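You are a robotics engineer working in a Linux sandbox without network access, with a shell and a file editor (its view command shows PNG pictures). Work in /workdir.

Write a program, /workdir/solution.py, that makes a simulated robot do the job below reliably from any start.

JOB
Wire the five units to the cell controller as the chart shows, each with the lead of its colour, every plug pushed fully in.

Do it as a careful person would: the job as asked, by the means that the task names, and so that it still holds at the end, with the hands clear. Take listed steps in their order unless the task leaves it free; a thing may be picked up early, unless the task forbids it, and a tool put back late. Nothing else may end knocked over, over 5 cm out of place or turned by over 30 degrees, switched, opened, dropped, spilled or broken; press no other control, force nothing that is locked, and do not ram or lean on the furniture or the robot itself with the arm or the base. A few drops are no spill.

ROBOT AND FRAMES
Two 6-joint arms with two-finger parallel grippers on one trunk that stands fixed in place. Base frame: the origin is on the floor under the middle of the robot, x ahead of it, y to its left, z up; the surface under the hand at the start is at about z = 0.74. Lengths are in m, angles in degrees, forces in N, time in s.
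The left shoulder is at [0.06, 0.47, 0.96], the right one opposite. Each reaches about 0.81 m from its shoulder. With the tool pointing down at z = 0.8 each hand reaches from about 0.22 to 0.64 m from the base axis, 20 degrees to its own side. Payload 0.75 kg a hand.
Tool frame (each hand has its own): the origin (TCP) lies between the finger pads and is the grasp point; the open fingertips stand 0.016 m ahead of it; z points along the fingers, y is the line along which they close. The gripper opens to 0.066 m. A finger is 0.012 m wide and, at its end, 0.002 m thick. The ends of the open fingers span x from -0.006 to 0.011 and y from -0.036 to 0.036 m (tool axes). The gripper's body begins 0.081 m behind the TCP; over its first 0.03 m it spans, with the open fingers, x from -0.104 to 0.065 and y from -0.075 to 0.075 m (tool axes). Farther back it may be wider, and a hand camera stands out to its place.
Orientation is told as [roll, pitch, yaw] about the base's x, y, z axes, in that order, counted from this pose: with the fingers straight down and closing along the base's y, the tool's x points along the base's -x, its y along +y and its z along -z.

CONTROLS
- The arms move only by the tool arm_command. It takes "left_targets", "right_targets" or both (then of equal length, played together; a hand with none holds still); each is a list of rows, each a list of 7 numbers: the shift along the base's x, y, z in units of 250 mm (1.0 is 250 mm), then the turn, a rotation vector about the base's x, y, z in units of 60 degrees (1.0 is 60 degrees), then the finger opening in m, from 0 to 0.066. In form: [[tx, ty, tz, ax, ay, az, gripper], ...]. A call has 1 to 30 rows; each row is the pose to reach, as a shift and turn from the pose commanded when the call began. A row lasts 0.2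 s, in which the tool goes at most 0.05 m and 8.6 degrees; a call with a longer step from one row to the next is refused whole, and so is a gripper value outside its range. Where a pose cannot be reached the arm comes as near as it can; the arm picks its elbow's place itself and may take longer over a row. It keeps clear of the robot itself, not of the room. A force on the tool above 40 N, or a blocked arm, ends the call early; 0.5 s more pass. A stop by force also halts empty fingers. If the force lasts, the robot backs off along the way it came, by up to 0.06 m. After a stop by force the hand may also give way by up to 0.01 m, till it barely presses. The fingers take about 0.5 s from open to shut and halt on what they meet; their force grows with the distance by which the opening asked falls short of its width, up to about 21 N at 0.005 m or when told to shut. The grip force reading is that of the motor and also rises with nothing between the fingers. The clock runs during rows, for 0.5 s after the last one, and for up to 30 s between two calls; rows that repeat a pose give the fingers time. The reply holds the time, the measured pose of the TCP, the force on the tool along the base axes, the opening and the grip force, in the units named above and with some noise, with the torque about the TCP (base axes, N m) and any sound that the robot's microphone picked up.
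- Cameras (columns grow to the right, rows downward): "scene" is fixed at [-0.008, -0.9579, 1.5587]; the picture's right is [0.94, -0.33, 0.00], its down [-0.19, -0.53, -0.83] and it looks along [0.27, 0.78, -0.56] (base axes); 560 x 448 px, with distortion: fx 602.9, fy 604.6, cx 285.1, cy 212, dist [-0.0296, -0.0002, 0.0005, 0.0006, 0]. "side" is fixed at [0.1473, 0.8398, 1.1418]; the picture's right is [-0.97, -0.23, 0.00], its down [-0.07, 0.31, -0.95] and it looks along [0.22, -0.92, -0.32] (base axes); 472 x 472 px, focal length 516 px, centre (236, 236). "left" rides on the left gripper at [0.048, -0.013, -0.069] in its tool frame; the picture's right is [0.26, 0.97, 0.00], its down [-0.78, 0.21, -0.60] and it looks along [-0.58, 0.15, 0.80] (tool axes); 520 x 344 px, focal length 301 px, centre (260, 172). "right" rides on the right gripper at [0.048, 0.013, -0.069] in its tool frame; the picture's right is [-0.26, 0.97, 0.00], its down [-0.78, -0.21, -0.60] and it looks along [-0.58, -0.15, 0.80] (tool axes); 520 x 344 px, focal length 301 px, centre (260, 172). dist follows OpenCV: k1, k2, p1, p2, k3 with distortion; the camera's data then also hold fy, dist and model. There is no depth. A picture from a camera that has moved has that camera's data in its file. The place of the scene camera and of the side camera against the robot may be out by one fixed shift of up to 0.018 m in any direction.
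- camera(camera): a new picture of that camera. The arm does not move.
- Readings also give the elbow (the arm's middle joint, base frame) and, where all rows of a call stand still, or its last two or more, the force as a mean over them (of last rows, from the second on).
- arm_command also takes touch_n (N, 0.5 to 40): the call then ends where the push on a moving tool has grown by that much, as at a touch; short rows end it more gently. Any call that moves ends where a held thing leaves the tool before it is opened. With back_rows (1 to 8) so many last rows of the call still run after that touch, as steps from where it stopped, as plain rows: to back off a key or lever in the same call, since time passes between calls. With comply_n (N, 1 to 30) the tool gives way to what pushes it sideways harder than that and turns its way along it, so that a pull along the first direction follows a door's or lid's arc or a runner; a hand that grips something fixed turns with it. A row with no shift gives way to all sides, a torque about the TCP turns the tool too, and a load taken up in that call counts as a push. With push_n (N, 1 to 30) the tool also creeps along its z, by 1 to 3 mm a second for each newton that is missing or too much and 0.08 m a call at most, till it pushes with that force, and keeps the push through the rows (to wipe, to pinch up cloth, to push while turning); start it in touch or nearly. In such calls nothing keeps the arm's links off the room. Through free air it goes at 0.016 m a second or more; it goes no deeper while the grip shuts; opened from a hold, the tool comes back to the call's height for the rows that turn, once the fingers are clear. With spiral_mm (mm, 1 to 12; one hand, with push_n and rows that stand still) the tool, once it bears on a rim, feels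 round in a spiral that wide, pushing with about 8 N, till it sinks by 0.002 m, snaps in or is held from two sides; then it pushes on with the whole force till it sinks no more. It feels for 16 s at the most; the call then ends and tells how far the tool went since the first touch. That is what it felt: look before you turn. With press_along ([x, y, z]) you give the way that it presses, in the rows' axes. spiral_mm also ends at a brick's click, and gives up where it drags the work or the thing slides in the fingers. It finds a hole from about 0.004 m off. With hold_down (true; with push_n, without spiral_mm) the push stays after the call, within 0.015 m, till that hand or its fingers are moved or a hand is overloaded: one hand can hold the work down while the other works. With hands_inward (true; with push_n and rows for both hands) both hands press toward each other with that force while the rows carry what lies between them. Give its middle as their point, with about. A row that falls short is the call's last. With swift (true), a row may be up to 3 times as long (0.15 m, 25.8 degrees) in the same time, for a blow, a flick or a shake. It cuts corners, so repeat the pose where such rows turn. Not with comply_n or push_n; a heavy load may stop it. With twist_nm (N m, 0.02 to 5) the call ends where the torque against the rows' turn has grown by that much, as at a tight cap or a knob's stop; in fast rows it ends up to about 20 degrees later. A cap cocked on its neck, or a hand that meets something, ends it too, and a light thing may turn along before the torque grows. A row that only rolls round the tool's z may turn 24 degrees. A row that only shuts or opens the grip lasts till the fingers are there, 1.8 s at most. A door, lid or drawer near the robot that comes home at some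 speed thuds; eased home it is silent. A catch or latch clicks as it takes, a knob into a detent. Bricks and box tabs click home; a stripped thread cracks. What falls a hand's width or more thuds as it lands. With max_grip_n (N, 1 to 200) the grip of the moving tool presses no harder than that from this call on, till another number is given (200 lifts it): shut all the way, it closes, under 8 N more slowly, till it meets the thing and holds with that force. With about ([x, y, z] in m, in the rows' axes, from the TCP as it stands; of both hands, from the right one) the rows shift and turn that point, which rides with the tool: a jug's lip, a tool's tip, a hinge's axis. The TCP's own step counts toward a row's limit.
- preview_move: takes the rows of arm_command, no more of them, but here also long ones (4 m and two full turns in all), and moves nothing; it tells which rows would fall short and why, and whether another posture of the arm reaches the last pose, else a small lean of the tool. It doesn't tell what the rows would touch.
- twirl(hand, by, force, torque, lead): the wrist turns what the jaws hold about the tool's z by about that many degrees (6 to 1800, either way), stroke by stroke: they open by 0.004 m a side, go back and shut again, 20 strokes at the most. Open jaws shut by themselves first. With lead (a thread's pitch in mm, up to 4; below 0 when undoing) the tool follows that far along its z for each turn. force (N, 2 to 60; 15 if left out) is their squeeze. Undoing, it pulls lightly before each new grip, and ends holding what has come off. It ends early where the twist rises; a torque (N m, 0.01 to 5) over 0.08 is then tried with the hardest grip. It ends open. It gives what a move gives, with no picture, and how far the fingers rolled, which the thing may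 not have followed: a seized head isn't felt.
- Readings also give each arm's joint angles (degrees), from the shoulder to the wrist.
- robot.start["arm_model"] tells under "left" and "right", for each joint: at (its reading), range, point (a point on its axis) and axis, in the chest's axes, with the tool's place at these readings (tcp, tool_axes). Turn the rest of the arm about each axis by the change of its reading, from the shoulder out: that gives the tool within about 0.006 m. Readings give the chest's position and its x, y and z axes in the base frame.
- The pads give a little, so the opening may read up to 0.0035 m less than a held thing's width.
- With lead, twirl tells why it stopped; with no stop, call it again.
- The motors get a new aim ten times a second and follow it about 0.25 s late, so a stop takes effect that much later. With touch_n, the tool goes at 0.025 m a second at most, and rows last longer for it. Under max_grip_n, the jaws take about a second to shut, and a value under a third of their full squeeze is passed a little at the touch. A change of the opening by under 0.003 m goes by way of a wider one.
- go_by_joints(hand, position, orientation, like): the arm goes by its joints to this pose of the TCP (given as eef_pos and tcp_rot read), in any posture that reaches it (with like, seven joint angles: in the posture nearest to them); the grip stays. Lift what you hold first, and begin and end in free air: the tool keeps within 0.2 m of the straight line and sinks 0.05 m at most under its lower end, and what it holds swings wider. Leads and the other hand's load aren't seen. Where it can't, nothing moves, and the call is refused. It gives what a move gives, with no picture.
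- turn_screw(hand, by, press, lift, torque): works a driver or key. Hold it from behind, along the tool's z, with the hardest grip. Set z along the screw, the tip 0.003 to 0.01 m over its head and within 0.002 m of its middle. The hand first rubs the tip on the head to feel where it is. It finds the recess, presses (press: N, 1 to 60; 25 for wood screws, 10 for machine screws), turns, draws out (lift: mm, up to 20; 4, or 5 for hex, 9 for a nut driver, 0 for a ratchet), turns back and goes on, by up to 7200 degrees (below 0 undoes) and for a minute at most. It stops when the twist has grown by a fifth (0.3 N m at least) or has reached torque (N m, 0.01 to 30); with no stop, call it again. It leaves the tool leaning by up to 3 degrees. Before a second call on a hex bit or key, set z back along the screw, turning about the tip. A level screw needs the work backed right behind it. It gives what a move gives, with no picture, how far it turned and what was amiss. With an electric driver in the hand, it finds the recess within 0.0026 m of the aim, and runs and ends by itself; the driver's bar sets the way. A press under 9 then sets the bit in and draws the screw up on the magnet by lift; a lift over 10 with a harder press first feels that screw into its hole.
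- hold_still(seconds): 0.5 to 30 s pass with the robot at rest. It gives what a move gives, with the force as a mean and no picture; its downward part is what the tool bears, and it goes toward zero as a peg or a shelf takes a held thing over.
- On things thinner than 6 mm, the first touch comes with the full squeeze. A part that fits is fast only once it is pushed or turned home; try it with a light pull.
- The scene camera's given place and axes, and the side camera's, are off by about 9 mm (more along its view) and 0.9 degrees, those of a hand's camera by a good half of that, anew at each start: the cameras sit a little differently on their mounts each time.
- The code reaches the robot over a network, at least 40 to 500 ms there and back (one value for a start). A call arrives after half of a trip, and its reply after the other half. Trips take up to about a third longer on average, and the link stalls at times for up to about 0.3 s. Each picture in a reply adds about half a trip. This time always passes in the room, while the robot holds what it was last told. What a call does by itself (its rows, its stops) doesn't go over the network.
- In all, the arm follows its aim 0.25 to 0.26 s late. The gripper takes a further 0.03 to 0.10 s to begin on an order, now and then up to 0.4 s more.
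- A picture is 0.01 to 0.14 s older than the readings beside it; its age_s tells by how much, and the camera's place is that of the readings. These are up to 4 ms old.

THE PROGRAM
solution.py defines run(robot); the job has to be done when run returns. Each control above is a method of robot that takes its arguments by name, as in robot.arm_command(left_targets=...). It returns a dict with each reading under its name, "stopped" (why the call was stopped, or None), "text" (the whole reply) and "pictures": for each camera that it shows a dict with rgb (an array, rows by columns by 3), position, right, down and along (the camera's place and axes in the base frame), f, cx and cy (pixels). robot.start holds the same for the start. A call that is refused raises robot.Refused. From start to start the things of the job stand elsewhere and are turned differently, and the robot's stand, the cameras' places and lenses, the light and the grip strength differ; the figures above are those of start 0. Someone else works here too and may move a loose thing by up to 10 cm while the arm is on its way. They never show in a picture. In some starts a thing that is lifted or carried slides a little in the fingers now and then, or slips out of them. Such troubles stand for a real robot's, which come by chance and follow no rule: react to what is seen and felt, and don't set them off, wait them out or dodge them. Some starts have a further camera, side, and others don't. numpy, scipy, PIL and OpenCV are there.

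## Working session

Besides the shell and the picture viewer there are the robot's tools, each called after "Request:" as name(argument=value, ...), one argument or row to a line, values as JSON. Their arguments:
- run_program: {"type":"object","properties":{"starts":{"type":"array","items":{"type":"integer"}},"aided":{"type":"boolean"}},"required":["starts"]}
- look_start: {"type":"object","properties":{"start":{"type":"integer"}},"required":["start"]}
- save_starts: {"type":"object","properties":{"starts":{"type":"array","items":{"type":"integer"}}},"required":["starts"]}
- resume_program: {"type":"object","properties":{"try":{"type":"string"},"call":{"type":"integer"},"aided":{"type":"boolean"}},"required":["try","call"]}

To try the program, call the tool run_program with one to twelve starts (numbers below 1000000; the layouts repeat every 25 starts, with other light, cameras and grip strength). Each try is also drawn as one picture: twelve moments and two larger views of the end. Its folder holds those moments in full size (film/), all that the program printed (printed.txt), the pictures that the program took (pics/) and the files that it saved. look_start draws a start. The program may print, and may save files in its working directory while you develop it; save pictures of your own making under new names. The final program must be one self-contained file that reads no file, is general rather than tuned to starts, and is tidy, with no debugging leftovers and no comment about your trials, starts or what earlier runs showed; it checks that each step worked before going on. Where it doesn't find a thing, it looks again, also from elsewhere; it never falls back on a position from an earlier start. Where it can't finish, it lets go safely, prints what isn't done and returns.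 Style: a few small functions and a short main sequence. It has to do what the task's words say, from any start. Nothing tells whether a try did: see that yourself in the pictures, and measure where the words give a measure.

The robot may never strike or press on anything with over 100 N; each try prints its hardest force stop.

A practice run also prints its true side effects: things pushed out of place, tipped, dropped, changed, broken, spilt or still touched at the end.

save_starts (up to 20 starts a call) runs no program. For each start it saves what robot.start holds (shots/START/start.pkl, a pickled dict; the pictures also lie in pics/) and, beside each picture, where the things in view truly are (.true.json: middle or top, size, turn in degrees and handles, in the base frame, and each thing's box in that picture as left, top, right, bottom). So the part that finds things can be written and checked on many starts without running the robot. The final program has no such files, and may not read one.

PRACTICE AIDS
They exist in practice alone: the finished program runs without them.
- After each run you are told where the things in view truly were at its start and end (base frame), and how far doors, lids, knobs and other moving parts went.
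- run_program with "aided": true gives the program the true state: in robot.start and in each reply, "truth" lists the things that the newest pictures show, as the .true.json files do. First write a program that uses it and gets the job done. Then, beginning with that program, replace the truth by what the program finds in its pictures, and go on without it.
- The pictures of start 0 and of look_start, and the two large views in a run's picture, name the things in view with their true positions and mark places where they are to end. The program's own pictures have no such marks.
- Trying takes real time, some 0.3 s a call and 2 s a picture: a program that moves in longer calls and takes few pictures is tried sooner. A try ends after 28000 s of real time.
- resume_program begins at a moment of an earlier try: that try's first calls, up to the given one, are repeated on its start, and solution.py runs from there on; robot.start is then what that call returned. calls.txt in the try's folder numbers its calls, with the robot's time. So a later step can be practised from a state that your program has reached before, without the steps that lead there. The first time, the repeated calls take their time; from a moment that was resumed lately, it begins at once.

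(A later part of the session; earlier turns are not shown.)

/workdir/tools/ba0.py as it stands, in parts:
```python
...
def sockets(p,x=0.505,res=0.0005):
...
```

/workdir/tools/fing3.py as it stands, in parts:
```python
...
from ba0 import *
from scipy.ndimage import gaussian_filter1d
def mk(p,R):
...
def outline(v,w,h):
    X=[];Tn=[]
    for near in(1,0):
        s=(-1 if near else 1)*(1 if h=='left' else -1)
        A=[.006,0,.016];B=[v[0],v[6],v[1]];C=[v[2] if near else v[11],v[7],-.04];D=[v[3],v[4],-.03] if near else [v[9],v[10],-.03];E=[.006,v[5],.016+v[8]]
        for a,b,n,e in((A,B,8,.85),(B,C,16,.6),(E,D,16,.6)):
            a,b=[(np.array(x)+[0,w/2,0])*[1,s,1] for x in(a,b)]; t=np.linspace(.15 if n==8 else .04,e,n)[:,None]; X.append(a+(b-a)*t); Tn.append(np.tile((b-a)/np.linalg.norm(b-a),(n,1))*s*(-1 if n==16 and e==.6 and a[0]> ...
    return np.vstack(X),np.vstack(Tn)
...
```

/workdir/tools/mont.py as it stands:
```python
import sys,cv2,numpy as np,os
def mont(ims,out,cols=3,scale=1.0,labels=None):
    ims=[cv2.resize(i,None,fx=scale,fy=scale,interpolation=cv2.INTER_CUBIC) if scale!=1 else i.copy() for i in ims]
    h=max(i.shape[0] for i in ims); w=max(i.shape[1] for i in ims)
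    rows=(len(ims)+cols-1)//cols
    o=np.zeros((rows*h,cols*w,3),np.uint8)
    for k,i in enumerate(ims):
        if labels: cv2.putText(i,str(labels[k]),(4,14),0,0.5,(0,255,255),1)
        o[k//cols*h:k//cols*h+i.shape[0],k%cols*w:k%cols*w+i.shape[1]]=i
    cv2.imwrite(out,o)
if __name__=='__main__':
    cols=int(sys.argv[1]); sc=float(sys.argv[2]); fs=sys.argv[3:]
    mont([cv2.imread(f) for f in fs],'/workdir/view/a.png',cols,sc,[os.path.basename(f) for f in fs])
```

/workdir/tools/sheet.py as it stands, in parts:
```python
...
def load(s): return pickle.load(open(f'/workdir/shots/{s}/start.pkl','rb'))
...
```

View /workdir/view/a.png

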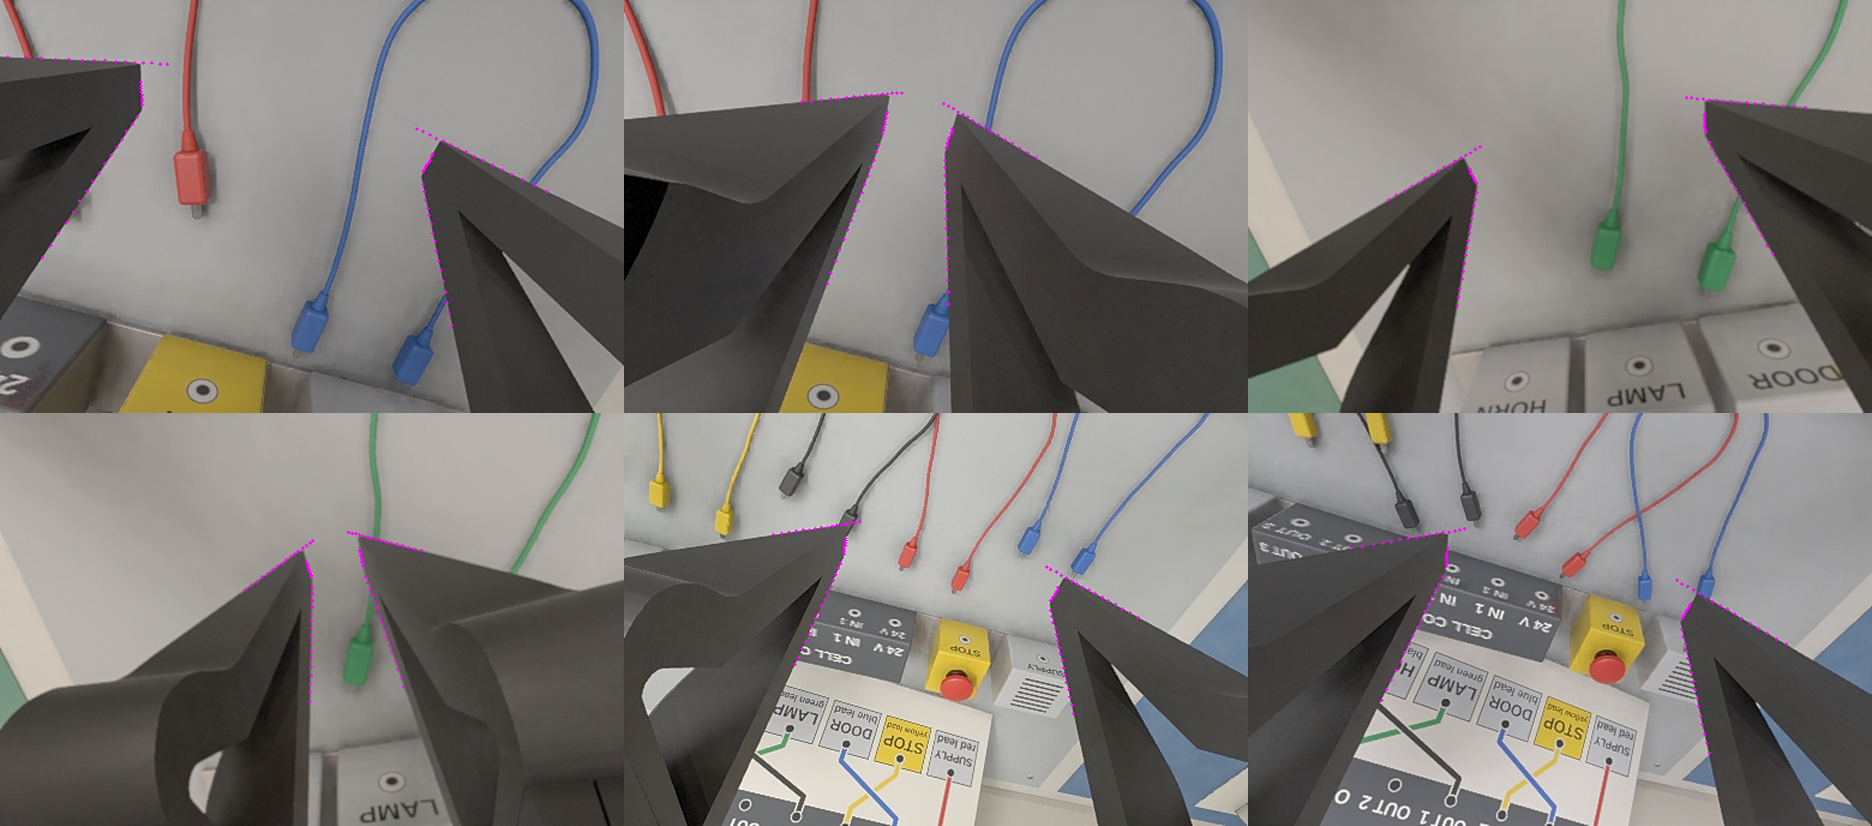

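```bash
cd /workdir; mkdir -p src; cat > src/a_geom.py <<'E'
"""Wire five units to the cell controller as the chart shows.

All places are in the bench frame: its origin lies on the table under the middle
of the controller's front face, x points into that face, y to the left and z up.
Each arm learns where it stands in that frame from its own hand camera.
"""
import cv2
import numpy as np
from numpy.linalg import inv, norm
from scipy.ndimage import gaussian_filter1d

MM = 0.001
DEG = np.pi / 180

# The equipment: middle and half width of each box, and the sockets from left to right.
UNITS = {"SUPPLY": 0.320, "STOP": 0.215, "DOOR": -0.200, "LAMP": -0.275, "HORN": -0.350}
PORTS = {"24 V": 0.125, "IN 1": 0.075, "IN 2": 0.025,
         "OUT 1": -0.025, "OUT 2": -0.075, "OUT 3": -0.125}
SOCKETS = {**UNITS, **PORTS}
BOXES = [(0.320, 0.0446), (0.215, 0.0323), (0.0, 0.1493),
         (-0.200, 0.0323), (-0.275, 0.0323), (-0.350, 0.0323)]
BOX_FOOT, BOX_TOP, BOX_FRONT, BOX_BACK = 0.0054, 0.0731, 0.0012, 0.0698
SOCKET_HEIGHT, HOLE_RADIUS, RING_RADIUS = 0.0417, 0.0033, 0.0074

# A plug, in its own frame: x points along the pin.
PLUG_HALF, PLUG_ROUNDING = 0.0073, 0.0026
PIN_TIP, PLUG_FRONT, PLUG_REAR, BOOT_END = 0.024, 0.014, -0.0132, -0.024

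# A finger's outline from the hand camera, in the tool frame and from its pad outward.
FINGER = np.array([[17.9, 21.2, -30], [8.4, 1.85, 16], [7.5, 0, 16],
                   [-1.3, -0.1, 15.8], [-21.9, 5.6, -40]]) * MM

COLOURS = {"red": (1, -0.8, -0.2), "yellow": (0.3, 0.7, -1), "green": (-0.9, 1, -0.1),
           "blue": (-0.2, -0.8, 1), "black": (-1 / 3, -1 / 3, -1 / 3)}


class Trouble(Exception):
    """A step did not work."""


# ---------------------------------------------------------------- geometry

def pose(place=(0, 0, 0), turn=(0, 0, 0)):
    """The 4 x 4 pose with this place and this rotation vector."""
    matrix = np.eye(4)
    matrix[:3, :3] = cv2.Rodrigues(np.array(turn, float))[0]
    matrix[:3, 3] = place
    return matrix


def flat_pose(x, y, z, yaw):
    return pose((x, y, z), (0, 0, yaw))


def yaw_of(frame):
    return np.arctan2(frame[1, 0], frame[0, 0])


def apply(frame, points):
    return np.asarray(points) @ frame[:3, :3].T + frame[:3, 3]


def gap(goal, start):
    """Shift and rotation vector that lead from one pose to another."""
    turn = Rotation.from_matrix(goal[:3, :3] @ start[:3, :3].T).as_rotvec()
    return np.r_[goal[:3, 3] - start[:3, 3], turn]


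def shifted(frame, step):
    """The pose moved by a shift and turned about its own origin, along the outer axes."""
    moved = pose(frame[:3, 3] + step[:3], step[3:] if len(step) > 3 else (0, 0, 0))
    moved[:3, :3] = moved[:3, :3] @ frame[:3, :3]
    return moved


def circle(x, radius, count=16):
    angles = np.linspace(0, 2 * np.pi, count, endpoint=False)
    return np.c_[np.full(count, x), radius * np.cos(angles), radius * np.sin(angles)]


def line_marks(start, end, count):
    """Points along a line, each with the line's direction."""
    start, end = np.array(start), np.array(end)
    points = start + np.linspace(0.1, 0.9, count)[:, None] * (end - start)
    return np.c_[points, np.tile((end - start) / norm(end - start), (count, 1))]


def block(xs, ys, zs):
    return np.stack(np.meshgrid(xs, ys, zs, indexing="ij"), -1).reshape(-1, 3)


def plug_parts():
    """Points on the rounded body and on the boot of a plug."""
    ball = np.vstack([circle(np.sin(a), np.cos(a), 12) for a in np.linspace(-1.5, 1.5, 9) + 0.02])
    core = np.where(ball > 0, (PLUG_FRONT, PLUG_HALF, PLUG_HALF), (PLUG_REAR, -PLUG_HALF, -PLUG_HALF))
    body = core + PLUG_ROUNDING * (ball - np.where(ball > 0, 1, -1))
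    return body, np.vstack([circle(PLUG_REAR, 0.0045), circle(BOOT_END, 0.0026)])


PLUG_PARTS = plug_parts()
E
sed -i 's/^from scipy.ndimage import gaussian_filter1d/&\nfrom scipy.spatial.transform import Rotation/' src/a_geom.py
cat > src/b_view.py <<'E'


# ---------------------------------------------------------------- pictures

class View:
    """A hand camera's picture, with the camera's pose in the bench frame."""

    def __init__(self, picture, white):
        self.rgb = (picture["rgb"] / white).astype(np.float32)
        self.focal = picture["f"]
        self.centre = np.array([picture["cx"], picture["cy"]]) - 0.5
        self.clear = np.ones(self.rgb.shape[:2], np.float32)
        self.camera = np.eye(4)
        self.seen = []

    def pixels(self, points, frame=None):
        """Where points show; frame leads from their frame to the camera's."""
        local = apply(inv(self.camera) if frame is None else frame, points)
        return local[..., :2] / np.maximum(local[..., 2:], 0.005) * self.focal + self.centre

    def on_plane(self, pixel, height):
        ray = self.camera[:3, :3] @ np.r_[(pixel - self.centre) / self.focal, 1]
        return self.camera[:3, 3] + ray * (height - self.camera[2, 3]) / min(ray[2], -1e-3)

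    def normals(self, marks, frame):
        points, along = marks[:, :3], marks[:, 3:]
        step = self.pixels(points + 1e-4 * along, frame) - self.pixels(points, frame)
        return step[:, ::-1] * (1, -1) / (norm(step, axis=1)[:, None] + 1e-9)

    def likeness(self, colour):
        """How much each pixel looks like a lead of this colour, from 0 to 1."""
        rgb = cv2.GaussianBlur(self.rgb, (0, 0), 0.8)
        bright = rgb.max(2)
        tint = (bright - rgb.min(2)) / (bright + 0.1)
        if colour == "black":
            return np.clip((0.62 - bright) / 0.2, 0, 1) * np.clip((0.3 - tint) / 0.1, 0, 1)
        return np.clip((rgb @ np.float32(COLOURS[colour]) / (bright + 0.1) - 0.12) / 0.16, 0, 1) * hue_is(rgb, colour)


def hue_is(rgb, colour):
    middle = {"red": 0, "yellow": 45, "green": 140, "blue": 220}[colour]
    hue = cv2.cvtColor(rgb, cv2.COLOR_RGB2HSV)[..., 0]
    return abs((hue - middle + 180) % 360 - 180) < 24


def sample(image, pixels):
    """Values of an image at pixels; zero outside it."""
    grid = np.clip(pixels, -1e4, 1e4).astype(np.float32).reshape(len(pixels), -1, 2)
    values = cv2.remap(image, grid, None, cv2.INTER_LINEAR)
    return values.reshape(pixels.shape[:-1] + image.shape[2:])


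def paint(image, pixels, value, margin=0):
    """Fill the convex hull of these pixels."""
    hull = cv2.convexHull(np.round(np.clip(pixels, -3000, 3000) * 8).astype(np.int32))
    cv2.fillConvexPoly(image, hull, value, shift=3)
    if margin:
        cv2.polylines(image, [hull], True, value, 2 * margin, shift=3)


def edge_offsets(view, image, pixels, normals, reach, falling):
    """Distance along each normal to the strongest edge, and how far to trust it."""
    steps = np.arange(-reach - 1, reach + 1.1, 0.5)
    line = pixels[:, None] + normals[:, None] * steps[:, None]
    slope = gaussian_filter1d(sample(image, line), 1.5, axis=1, order=1)
    strength = -slope if falling else norm(slope, axis=2)
    strength = strength * (sample(view.clear, line) > 0.99)
    peak = (strength * (1 - 0.4 * (steps / reach) ** 2))[:, 2:-2].argmax(1) + 2
    before, top, after = (strength[np.arange(len(peak)), peak + k] for k in (-1, 0, 1))
    offsets = steps[peak] + 0.25 * (before - after) / np.minimum(before - 2 * top + after, -1e-6)
    good = (top >= before) & (top >= after) & (np.minimum(before, after) > 0)
    return np.where(good, offsets, 0), good * np.clip((top - 0.008) / 0.02, 0, 1)


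def refine(view, frame_of, state, prior, cover, matches):
    """Robust least squares: move the state till model points lie on what was matched to them.

    matches holds the points, and for each a direction in the picture, the matched
    distance along it, a weight and the miss (pixels) beyond which it counts little.
    """
    points, normals, distances, weights, scale = matches

    def misses(x):
        return (view.pixels(points, frame_of(x)) * normals).sum(1) - distances

    miss, stiffness = misses(state), inv(cover)
    slopes = np.array([misses(state + 1e-6 * d) - miss for d in np.eye(len(state))]).T / 1e-6
    step = np.zeros(len(state))
    for widen in (4, 2, 1, 1):
        trust = weights / (1 + ((miss + slopes @ step) / (scale * widen)) ** 2) ** 2
        known = stiffness + slopes.T @ (slopes * trust[:, None])
        step = -np.linalg.solve(known, slopes.T @ (trust * miss) + stiffness @ (state - prior))
    return state + step, inv(known), trust


def fit_edges(view, image, outline, frame_of, state, prior, cover, reaches):
    """Fit a model's outline to a picture's edges; gives state, covariance and each point's fit."""
    for reach in reaches:
        frame = frame_of(state)
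        points, normals, weights = outline(frame)
        pixels = view.pixels(points, frame)
        offsets, found = edge_offsets(view, image, pixels, normals, reach, image.ndim == 2)
        distances = (pixels * normals).sum(1) + offsets
        matches = (points, normals, distances, weights * found, 0.4 + reach / 3)
        state, left, trust = refine(view, frame_of, state, prior, cover, matches)
    return state, left, (trust / weights)[sample(view.clear, pixels) > 0.99]


def best_guess(score, state, spread, rounds=5, count=300):
    """Random search around a state, narrowing in on the highest score."""
    random = np.random.default_rng(0)
    state, spread = np.array(state, float), np.array(spread, float)
    for _ in range(rounds):
        tries = np.vstack([state, state + spread * random.uniform(-1, 1, (count, len(state)))])
        scores = [score(x) for x in tries]
        state, spread = tries[np.argmax(scores)], spread / 2
    return state, max(scores)


# ---------------------------------------------------------------- fingers

def finger_points(opening):
    return [(FINGER + (0, opening / 2, 0)) * (1, side, 1) for side in (1, -1)]


def fit_mount(view, mount, opening):
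    """Correct the camera's pose on the hand by the outline of the open fingers."""
    marks = []
    for points, order in zip(finger_points(opening), (-1, 1)):
        for index, count in ((0, 16), (2, 6), (3, 16)):
            marks.append(line_marks(*points[index:index + 2][::order], count))
    marks = np.vstack(marks)
    dark = -np.log(view.rgb.mean(2) + 0.15)
    blurred = cv2.GaussianBlur(dark, (0, 0), 2.5)
    outward = view.normals(marks, inv(mount))

    def frame_of(x):
        return inv(shifted(mount, x))

    def score(x):
        pixels = view.pixels(marks[:, :3], frame_of(x))
        sides = pixels + 5 * outward * np.array([-1, 1])[:, None, None]
        inside, outside = sample(blurred, sides)
        return (np.clip(inside - outside, -0.6, 0.6) * sample(view.clear, sides).min(0)).mean()

    shift = best_guess(score, np.zeros(3), [0.016] * 3, count=1000)[0]
    state, _, fit = fit_edges(
        view, -view.rgb.mean(2), lambda frame: (marks[:, :3], view.normals(marks, frame), 1.0), frame_of,
        np.r_[shift, 0, 0, 0], np.zeros(6), np.diag([0.008] * 3 + [0.3 * DEG] * 3) ** 2, (6, 4, 2, 2))
    return shifted(mount, state), fit.mean()


def hide_fingers(view, mount, opening):
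    for points, side in zip(finger_points(opening), (1, -1)):
        root = np.array([[0.024, 0.010, -0.045], [0.03, 0.05, -0.045], [-0.03, 0.008, -0.06], [-0.03, 0.05, -0.06]])
        root = (root + (0, opening / 2, 0)) * (1, side, 1)
        paint(view.clear, view.pixels(points, inv(mount)), 0, 2)
        paint(view.clear, view.pixels(np.vstack([points[[0, 4]], root]), inv(mount)), 0, 2)


# ---------------------------------------------------------------- equipment

def socket_place(name):
    return np.array([0, SOCKETS[name], SOCKET_HEIGHT])


def equipment_marks(sockets, eye):
    """Points on the rings of these sockets and on the boxes' edges, with weights."""
    marks, weights = [], []
    for name in sockets:
        for x, radius in ((-0.0003, HOLE_RADIUS), (0, RING_RADIUS)):
            ring = circle(x, radius)
            marks.append(np.c_[ring + socket_place(name), np.cross((1, 0, 0), ring) / radius])
            plain = radius == HOLE_RADIUS or name in PORTS or name == "STOP"
            weights += [1.0 if plain else 0.2] * len(ring)
    for middle, half in BOXES:
        left, right, count = middle + half, middle - half, int(half / 0.005)
        lines = [((x, left, BOX_TOP), (x, right, BOX_TOP), count) for x in (BOX_FRONT, BOX_BACK)]
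        lines += [((BOX_FRONT, y, BOX_FOOT), (BOX_FRONT, y, BOX_TOP), 6) for y in (left, right)]
        lines += [((BOX_FRONT, y, BOX_TOP), (BOX_BACK, y, BOX_TOP), 6) for y in (left, right)]
        marks += [line_marks(*line) for line in lines]
    marks = np.vstack(marks)
    weights = np.r_[weights, np.full(len(marks) - len(weights), 0.3)]
    shown = (marks[:, 0] < 0.005) | (eye[2] > BOX_TOP + 0.03)
    return marks[shown], weights[shown]


def find_socket(view, name, reach):
    """The pixel of a socket's middle, looked for within reach (m) of its expected place."""
    cell, half = 0.0005, 14
    steps = np.arange(-half - int(reach / cell), half + int(reach / cell) + 1) * cell
    pixels = view.pixels(socket_place(name) + block([0], steps, steps)).reshape(len(steps), -1, 2)
    radius = np.hypot(*np.mgrid[-half:half + 1, -half:half + 1]) * cell
    disc = np.float32(radius < 0.0068)
    pattern = np.float32(np.clip((radius - HOLE_RADIUS) / 0.0012 + 0.5, 0, 1))
    pattern = (pattern - pattern[disc > 0].mean()) * disc
    patch = sample(view.rgb.min(2), pixels)
    total, squares, clear = (cv2.matchTemplate(image, disc, cv2.TM_CCORR) for image in
                             (patch, patch ** 2, sample(view.clear, pixels)))
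    spread = np.sqrt(np.maximum(squares - total ** 2 / disc.sum(), 0.05 ** 2 * disc.sum()))
    match = cv2.matchTemplate(patch, pattern, cv2.TM_CCORR) / spread / norm(pattern)
    match *= clear > 0.93 * disc.sum()
    row, column = np.unravel_index(match.argmax(), match.shape)
    return pixels[row + half, column + half] if match.max() > 0.82 else None


def guess_bench(view):
    """Rough x, y and yaw of the equipment in the frame of the view's camera pose."""
    dark, yellow = view.likeness("black"), view.likeness("yellow")
    maps = np.dstack([dark, yellow, 1 - np.maximum(dark, yellow)]) - 0.5
    maps = cv2.GaussianBlur(maps * view.clear[..., None], (0, 0), 2)
    ys = np.arange(-0.38, 0.37, 0.01)
    top = block([0.01, 0.03, 0.055], ys, [BOX_TOP])
    points = np.vstack([top, block([0], ys, [0.015, 0.028]), block([-0.012, 0.13], ys, [0])])
    kind = np.where(abs(points[:, 1]) < 0.15, 0, np.where(abs(points[:, 1] - UNITS["STOP"]) < 0.033, 1, 2))
    kind[points[:, 2] == 0] = 2
    wanted = np.eye(3)[kind] * (1, 3, 0.5)

    def score(x):
        return (sample(maps, view.pixels(apply(flat_pose(x[0], x[1], 0, x[2]), points))) * wanted).sum()

    return best_guess(score, np.zeros(3), (0.09, 0.16, 16 * DEG), count=1500)[0]


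def fit_equipment(view, camera_of, state, cover, sockets):
    """Update an arm's calibration by the sockets and boxes in its picture."""
    def frame_of(x):
        return inv(camera_of(x))

    prior, view.camera = state, camera_of(state)
    tries = np.random.default_rng(0).multivariate_normal(state, cover, 30)
    frames = [view.camera @ frame_of(x) for x in tries]
    found = {}
    for name in sockets:
        place = socket_place(name)
        doubt = np.std([apply(frame, place) for frame in frames], 0).max()
        pixel = find_socket(view, name, np.clip(4 * doubt, 0.008, 0.02))
        if pixel is not None:
            found[name] = pixel
    view.seen = list(found)
    if found:
        points = np.repeat([socket_place(name) for name in found], 2, 0)
        matches = (points, np.tile(np.eye(2), (len(found), 1)), np.ravel(list(found.values())), 1.0, 8)
        for _ in range(3):
            state = refine(view, frame_of, state, prior, cover, matches)[0]
        marks, weights = equipment_marks(found, view.camera[:3, 3])
        state, cover, _ = fit_edges(
            view, view.rgb, lambda frame: (marks[:, :3], view.normals(marks, frame), weights),
            frame_of, state, prior, cover, (4, 3, 2, 2))
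        view.camera = camera_of(state)
    return state, cover
E
cat > src/c_arm.py <<'E'


# ---------------------------------------------------------------- arms

JOINTS = [0, 1, 3, 4, 5, 6]
FINGERS_DOWN = pose(turn=(0, np.pi, 0))
# Half the width of the band in which a joint's friction holds it against its motor.
FRICTION = np.array([0.15, 1.15, 0.38, 0.15, 0.2, 0.1]) * DEG
# An arm's calibration: the bench's x, y, z and yaw, six joint offsets, the hand's shift and turn.
FIRST_GUESS = np.r_[0.52, 0, 0.74, 0, np.zeros(12)]
FIRST_DOUBT = np.r_[0.012, 0.012, 0.003, 3 * DEG, np.array([1, 1, 1, 2.5, 2, 2.5]) * DEG, [0.002] * 3, [0.5 * DEG] * 3]
DRIFT_PER_METRE = np.r_[np.zeros(4), [0.2 * DEG] * 6, [0.002] * 3, [0.5 * DEG] * 3]


class Arm:
    """One arm with its hand camera."""

    def __init__(self, robot, name):
        start, model = robot.start, robot.start["arm_model"][name]
        self.robot, self.name, self.side = robot, name, 1 if name == "left" else -1
        chest = np.array(start["chest position"])
        self.zero = np.radians(model["at"])[JOINTS]
        self.range = np.radians(model["range"])[JOINTS]
        self.pivots = np.array(model["point"])[JOINTS] + chest
        self.axes = np.array(model["axis"])[JOINTS]
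        self.axes /= norm(self.axes, axis=1)[:, None]
        self.rest = pose(model["tcp"] + chest, Rotation.from_matrix(np.transpose(model["tool_axes"])).as_rotvec())
        self.state, self.cover = FIRST_GUESS.copy(), np.diag(FIRST_DOUBT ** 2)
        self.read(start)
        self.command, self.slack = self.chain(self.joints)[0], np.zeros(6)
        self.opening = self.width
        picture = start["pictures"][name]
        axes = np.transpose([picture[key] for key in ("right", "down", "along")])
        self.mount = inv(self.command) @ pose(picture["position"], Rotation.from_matrix(axes).as_rotvec())
        self.white, self.looked_from = np.ones(3), self.tool()

    def chain(self, joints):
        """The tool's pose in the base frame by the arm's model, and its Jacobian."""
        frame, axes, pivots = np.eye(4), [], []
        for axis, pivot, angle in zip(self.axes, self.pivots, joints - self.zero):
            axes.append(frame[:3, :3] @ axis)
            pivots.append(apply(frame, pivot))
            turn = pose(turn=axis * angle)
            turn[:3, 3] = pivot - turn[:3, :3] @ pivot
            frame = frame @ turn
        frame = frame @ self.rest
        return frame, np.c_[np.cross(axes, frame[:3, 3] - pivots), axes].T

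    def solve(self, goal, joints):
        """Joint angles near the given ones at which the model gives this pose; and the miss."""
        weights = np.array([1, 1, 1, 0.2, 0.2, 0.2])
        for _ in range(40):
            frame, jacobian = self.chain(joints)
            miss, jacobian = gap(goal, frame) * weights, jacobian * weights[:, None]
            step = np.linalg.solve(jacobian.T @ jacobian + 1e-4 * np.eye(6), jacobian.T @ miss)
            joints = np.clip(joints + step / max(1, abs(step).max() / 0.3), *self.range.T)
            if norm(miss) < 2e-5:
                break
        return joints, norm(miss)

    def tool(self, state=None):
        """The tool's true pose in the bench frame."""
        x = self.state if state is None else state
        return inv(flat_pose(*x[:4])) @ self.chain(self.joints + x[4:10])[0] @ pose(x[10:13], x[13:])

    def joints_for(self, goal, near):
        x = self.state
        joints, miss = self.solve(flat_pose(*x[:4]) @ goal @ inv(pose(x[10:13], x[13:])), near + x[4:10])
        return joints - x[4:10], miss

    def read(self, reply):
        turn = Rotation.from_euler("xyz", reply[self.name + "_tcp_rot"], degrees=True).as_rotvec()
        reading = pose(reply[self.name + "_eef_pos"], turn) @ FINGERS_DOWN
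        self.joints = self.solve(reading, np.radians(reply[self.name + "_joint angles"])[JOINTS])[0]
        self.width, self.force = reply[self.name + "_width"], np.array(reply[self.name + "_force"])

    def send(self, commands):
        """Play a list of commanded poses; False if the robot stopped early."""
        rows, last = [], self.command
        for command in commands:
            step = gap(command, last)
            parts = int(max(norm(step[:3]) / 0.048, norm(step[3:]) / (8.2 * DEG))) + 1
            rows += [shifted(last, step * (k + 1) / parts) for k in range(parts)]
            last = command
        while rows:
            batch, rows = rows[:30], rows[30:]
            steps = [gap(row, self.command) / ([0.25] * 3 + [60 * DEG] * 3) for row in batch]
            reply = self.robot.arm_command(
                **{self.name + "_targets": [[*map(float, step), float(self.opening)] for step in steps]})
            self.read(reply)
            self.command = batch[-1]
            if reply["stopped"]:
                self.command = self.chain(self.joints + self.slack)[0]
                return False
        return True

    def move(self, *goals, pace=0.025, learn=True):
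        """Go through these poses on straight lines, leading each joint by its friction."""
        path, last = [self.joints], self.tool()
        for goal in goals:
            step = gap(goal, last)
            parts = int(max(norm(step[:3]) / pace, norm(step[3:]) / (6 * DEG))) + 1
            for k in range(parts):
                path.append(self.joints_for(shifted(last, step * (k + 1) / parts), path[-1])[0])
            last = goal
        ways = np.clip(np.diff(path, axis=0) * parts / (0.06 * DEG), -1, 1)
        aims = path[1:] + self.slack + ways * FRICTION
        done = self.send([self.chain(aim)[0] for aim in aims])
        if done and learn:
            lead, went = aims[-1] - self.joints, self.joints - path[0]
            sliding = (abs(went) > 0.1 * DEG) & (abs(ways[-1]) == 1)
            self.slack = np.where(sliding, lead - ways[-1] * FRICTION,
                                  np.clip(self.slack, lead - FRICTION, lead + FRICTION))
        return done

    def settle(self, goal, within=0.001, tries=6, pace=0.01):
        """Move till the readings put the tool at the goal; gives the miss that is left."""
        for _ in range(tries):
            self.move(goal, pace=pace)
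            miss = norm(gap(goal, self.tool())[:3])
            if miss < within:
                break
        return miss

    def grip(self, opening):
        self.opening = opening
        self.send([self.command] * 2)

    def picture(self):
        self.read(self.robot.hold_still(seconds=0.5))
        return self.robot.camera(camera=self.name)["pictures"][self.name]

    def look(self, sockets=SOCKETS):
        """Take a picture and update the calibration by these free sockets."""
        view = View(self.picture(), self.white)
        hide_fingers(view, self.mount, self.width)
        step = gap(self.tool(), self.looked_from)
        self.cover = self.cover + np.diag(DRIFT_PER_METRE ** 2) * (0.01 + norm(step[:3]) + 0.2 * norm(step[3:]))
        self.state, self.cover = fit_equipment(
            view, lambda x: self.tool(x) @ self.mount, self.state, self.cover, sockets)
        self.looked_from = self.tool()
        return view
E
cat > tools/t1.py <<'E'
import sys,pickle,time; sys.path.insert(0,'tools')
from mont import mont
exec(''.join(open(f'src/{n}.py').read() for n in('a_geom','b_view','c_arm')))
np.set_printoptions(precision=1,suppress=True,linewidth=200)
class R: pass
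ims=[]
for s in range(25):
    r=R(); r.start=pickle.load(open(f'shots/{s}/start.pkl','rb'))
    for h in('left','right'):
        t=time.time(); a=Arm(r,h); p=r.start['pictures'][h]; a.white=np.median(p['rgb'][:70,150:370].reshape(-1,3),0)
        v=View(p,a.white); m0=a.mount; a.mount,f=fit_mount(v,a.mount,.066)
        hide_fingers(v,a.mount,.066); v.camera=a.tool()@a.mount
        g=guess_bench(v); a.state[[0,1,3]]+=g
        a.picture=lambda:p; v=a.look(); 
        print(s,h[0],a.white,gap(a.mount,m0)[:3]*1000,round(f,2),g*[1000,1000,57.3],a.state[:4]*[1000,1000,1000,57.3],a.state[4:10]/DEG,len(v.seen),round(time.time()-t,1))
        im=np.clip(v.rgb[...,::-1]*130*(.5+.5*v.clear[...,None])+40*(1-v.clear[...,None])*[1,0,0],0,255).astype('u1')
        for u in v.pixels(equipment_marks(v.seen,v.camera[:3,3])[0][:,:3]): cv2.circle(im,tuple(u.round().astype(int)),1,(255,0,255),-1)
        ims.append(im)
mont(ims[:25],'view/a.png',5,.75); mont(ims[25:],'view/b.png',5,.75)
E
python3 tools/t1.py
```

```text
0 l [124. 121. 118.] [-10.7   7.8  10.2] 0.85 [-6.8 42.6 -1.8] [502.2  30.2 740.4   0. ] [-1.   0.   0.   2.8 -0.9  1.8] 5 3.5
0 r [127. 124. 118.] [ 2.2 -0.8  4. ] 0.67 [-36.8  44.   -0. ] [488.1  33.1 739.8   1.9] [ 0.7  0.1 -0.  -2.2  0.4 -0.4] 5 2.8
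1 l [156. 148. 139.] [ 1.6 -2.4 -0.3] 0.89 [-19.6  41.1   4.8] [504.6  41.5 740.2   4.1] [ 0.2 -0.   0.  -0.6 -0.4  0. ] 4 3.5
1 r [119. 113. 106.] [ 2.1 -6.4 -4.2] 0.91 [-23.    8.9  -4.4] [504.2  19.3 740.3  -3.1] [-0.3 -0.3  0.  -0.1 -0.6  1.6] 4 2.5
2 l [121. 122. 117.] [ 3.9 -0.6  2.5] 0.87 [-10.9 -41.7   0.3] [527.1 -34.8 739.4  -3. ] [ 1.1 -0.4 -0.2 -2.6  0.7 -0.8] 4 2.7
2 r [142. 141. 132.] [ 2.  -1.1  8.8] 0.84 [  8.3 -28.6   3.9] [538.  -16.2 740.2   1.6] [ 0.1 -0.5 -0.  -0.3 -0.1  0.3] 6 2.7
3 l [137. 131. 127.] [-2.6  1.8 -1.1] 0.87 [-11.7 -99.6   5.2] [528.  -81.2 738.6  -1. ] [ 1.7 -0.5 -0.3 -4.6  1.8 -1.4] 3 3.3
3 r [131. 123. 118.] [-2.   3.3  8.2] 0.84 [ 28.3 -84.7   1.4] [546.3 -74.  740.2  -0.4] [-0.5 -0.1  0.   1.9 -0.3  0.7] 5 4.0
4 l [136. 136. 136.] [-2.7  0.6 -0.8] 0.85 [33.8 -9.8  5.8] [553.6  -3.8 739.6   4.2] [ 0.2 -0.  -0.1 -0.9  0.6  0.2] 4 3.9
4 r [120. 119. 117.] [-5.7 -2.8  5.2] 0.8 [ 12.6 -36.1   0.9] [544.7 -25.7 740.4  -0.2] [ 0.2 -0.3  0.1 -1.  -0.3 -0. ] 5 2.6
5 l [123. 124. 127.] [ 5.1  0.1 -1.5] 0.85 [  0.3 -67.6   1. ] [534.5 -68.8 739.8  -0.7] [ 0.7 -0.6 -0.2 -1.5 -0.2 -0.4] 3 3.8
5 r [131. 130. 131.] [-3.8  0.9 -2.8] 0.82 [ 63.6 -89.   -9.9] [574.3 -89.2 740.5  -6.2] [-0.8  0.4  0.1  2.1 -1.1  3.7] 2 3.7
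6 l [128. 127. 128.] [ 1.6 -3.1  5.4] 0.89 [11.9 84.5  1.2] [541.2  84.7 739.8   0.5] [ 0.4 -0.4 -0.2 -0.3 -0.3 -0.2] 4 4.3
6 r [126. 124. 123.] [ 5.6  0.5 -4.4] 0.86 [22.5 50.5 16.2] [542.5  50.5 740.   16.2] [0. 0. 0. 0. 0. 0.] 0 3.4
7 l [148. 145. 148.] [ 4.6  4.4 -7. ] 0.83 [51.4 -5.7 -5.6] [553.6 -23.3 740.7  -0.5] [-1.5  0.1  0.   5.1 -1.5  1.4] 4 4.2
7 r [112. 113. 114.] [ 3.  -5.  -0.1] 0.78 [ 55.9 -16.   -6. ] [557.4 -27.8 739.9  -4. ] [-0.5  0.6 -0.1  1.   0.1  0.9] 5 4.0
8 l [169. 153. 142.] [-6.9  3.9  4.6] 0.93 [47.8 66.3  5.9] [561.8  59.4 740.3   7.2] [-0.6  0.   0.   1.6 -0.8  0.7] 5 4.1
8 r [120. 110. 103.] [-1.7  3.3  9.1] 0.79 [40.2 31.2 -2.6] [550.9  27.1 740.   -1.4] [-0.4  0.1 -0.2  1.8 -0.7  1.1] 4 4.0
9 l [ 90. 103. 109.] [-8.8  3.5 12.6] 0.76 [-12.   80.1   2.4] [504.1  84.  739.9   2.4] [ 0.   0.2  0.  -0.4  0.4  0.2] 4 4.5
9 r [105. 105. 100.] [ -1.7  -3.8 -12. ] 0.89 [-26.7  69.8  15.5] [493.3  69.8 740.   15.5] [0. 0. 0. 0. 0. 0.] 0 4.1
10 l [138. 126. 116.] [-0.1  2.1 -0. ] 0.86 [18.6 -4.1 -2.7] [546.  -19.5 740.4  -0.8] [-0.3 -0.5 -0.   1.5 -1.3  0.3] 5 4.2
10 r [106. 105.  94.] [  6.7   2.4 -12.1] 0.76 [ 42.1 -42.4   0.6] [558.2 -30.5 740.2  -2.3] [-0.6  0.1  0.1  2.1 -0.1 -0.1] 3 4.4
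11 l [136. 144. 147.] [-0.8 -2.6  1.3] 0.91 [  24.7 -115.6    1.8] [ 545.9 -114.   739.8    1. ] [ 0.1 -0.1 -0.  -0.4  0.3  0.2] 4 4.0
11 r [ 97. 111. 122.] [-4.3 -4.3  5.1] 0.88 [   0.7 -146.7   13. ] [ 519.3 -144.7  740.2   12. ] [-0.1  0.1  0.1 -1.  -0.3 -0.1] 1 4.1
12 l [148. 141. 146.] [-2.5  1.3 12.1] 0.92 [-9.4 21.5  2.4] [498.   30.5 739.4   2. ] [-0.2  0.4 -0.   0.2  1.3  0.3] 4 4.1
12 r [146. 139. 134.] [ 1.5 -0.3 -4.5] 0.8 [-46.5  22.9  -1.3] [487.2  23.4 739.7  -0.1] [ 0.7 -0.4 -0.1 -2.1  0.4 -0.1] 5 3.8
13 l [153. 146. 141.] [-3.5 -2.5  5.9] 0.82 [74.1 16.1 -0.7] [561.4  19.6 740.8  -0.5] [-1.6  1.2  0.2  2.2 -0.7  2.1] 5 3.6
13 r [111. 112. 109.] [10.   0.8 -7.3] 0.81 [33.6 30.1  2.2] [547.3  37.6 740.1   0.6] [-0.7 -0.2 -0.1  2.7 -0.8  0.8] 4 3.7
14 l [131. 123. 118.] [-1.7  2.4  5.8] 0.79 [ 20.5 -86.5   5.1] [542.6 -69.2 739.5   1.6] [ 0.8  0.1 -0.  -2.5  0.9 -0.3] 3 3.2
14 r [123. 119. 113.] [ 2.9  1.4 -4.5] 0.9 [ 15.  -52.5   3.3] [533.  -57.  739.5   3.1] [ 0.2 -0.  -0.1 -0.3  0.6 -0.5] 4 4.1
15 l [133. 128. 122.] [-1.7  1.2 -1.1] 0.85 [ -14.3 -103.2   -2.7] [ 497.  -117.6  740.1   -0. ] [-1.1 -0.1 -0.   3.5 -0.3  0.6] 3 4.0
15 r [116. 118. 116.] [-1.4 -4.9  3.4] 0.88 [  -0.  -105.6   -6.5] [ 508.6 -120.6  739.9   -2.9] [-0.1  0.6 -0.  -0.  -0.1  1.7] 3 3.9
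16 l [160. 160. 156.] [  6.   -6.6 -13.1] 0.91 [20.3  8.2 -2.8] [544.7 -10.  740.4  -0. ] [-0.5 -0.5 -0.1  2.1 -1.1  0.5] 4 3.2
16 r [149. 153. 154.] [0.5 3.  0.5] 0.88 [ 21.1 -10.9   3.5] [536.1  -8.8 740.    2.8] [-0.3  0.  -0.1  2.3 -0.3  0.5] 4 3.8
17 l [116. 114. 111.] [-1.  -3.1 -5.3] 0.75 [ 23.4 103.2  -5.4] [545.5  95.3 740.   -4.2] [-0.2 -0.3 -0.1  1.  -0.2  0.1] 3 3.9
17 r [124. 123. 119.] [-0.5  0.9  4.2] 0.92 [32.  58.3 -0.8] [550.5  66.6 740.3  -2.3] [-0.4  0.   0.1  0.2 -0.   0.7] 6 3.7
18 l [127. 126. 129.] [ 2.9 -3.3  3.6] 0.82 [-44.6  35.4  -5.5] [485.8  23.  740.5  -4.6] [ 0.  -0.5 -0.1  0.4 -1.2 -0.1] 5 3.4
18 r [ 99. 100.  99.] [ 3.8  3.  -0.7] 0.75 [-34.4  35.   -1.8] [492.8  25.6 739.9  -0.2] [ 0.8  0.  -0.  -2.4  0.1 -0.7] 5 3.2
19 l [118. 116. 112.] [-4.   0.2  4.2] 0.67 [ 24.2 -23.3  -2.4] [542.6 -26.9 740.1  -1.9] [-0.3 -0.   0.   0.7 -0.3  0.3] 4 4.3
19 r [162. 153. 144.] [-0.4  0.3  1.8] 0.9 [ 18.7 -19.6   3.1] [540.9 -15.  740.    1.3] [ 0.1 -0.2 -0.1  0.5 -0.3 -0.7] 5 4.2
20 l [129.5 134.  132. ] [-4.8  1.4  4.1] 0.77 [ 19.4 -18.1   0.5] [545.  -19.7 740.2  -0.4] [ 0.1 -0.1 -0.  -0.4 -0.6  0.5] 4 3.8
20 r [101. 105. 106.] [ 0.6 -3.7  2.2] 0.79 [ 16.4 -22.7   5.1] [537.2 -13.5 740.1   2.1] [-0.2 -0.2 -0.   1.6 -0.4 -1.1] 4 3.9
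21 l [147. 150. 152.] [-2.5  4.2 -1.3] 0.86 [ -3.3 -43.7  -3.5] [526.  -41.8 739.6  -5.4] [ 0.5 -0.3 -0.1 -1.2  0.5 -0.3] 5 3.9
21 r [135. 136. 135.] [-3.7  1.3  3.2] 0.92 [ 14.3 -55.2   3.6] [548.2 -29.6 740.9  -0.8] [-0.3 -0.6  0.2  0.9 -1.7  0. ] 5 3.8
22 l [156. 150. 144.] [-6.9  2.1 10.6] 0.9 [ 24.6 -79.2  -3.9] [541.1 -84.2 740.1  -3.1] [-0.4 -0.1 -0.1  1.2 -0.5  0.9] 4 4.3
22 r [134. 133. 123.] [-5.2  1.3  5.3] 0.8 [ -1.5 -77.6  -2.7] [535.4 -80.1 739.3  -0.7] [ 0.7 -0.6 -0.2 -2.4  0.7 -0.6] 6 4.1
23 l [147. 128. 118.] [ 4.7  1.  -5.2] 0.94 [ 24.2 -10.3   0.2] [546.2 -16.6 740.2   0.7] [-0.2 -0.2 -0.   0.8 -0.5  0.5] 4 3.2
23 r [113. 107.  98.] [-0.8  1.2 -7.4] 0.87 [ 22.4 -45.5  21.6] [542.4 -45.5 740.   21.6] [0. 0. 0. 0. 0. 0.] 0 3.8
24 l [136. 131. 122.] [ 0.6 -1.5  0.6] 0.83 [21.8 30.3  2.3] [545.5  34.8 739.8   0.6] [ 0.3 -0.1 -0.1 -1.   0.1  0.1] 5 4.0
24 r [138. 137. 128.] [ 6.6  2.  -6. ] 0.81 [22.5 24.2 -0.8] [546.5  25.4 740.3  -1.2] [ 0.2  0.1  0.1 -0.5 -0.5 -0.5] 4 4.1
```

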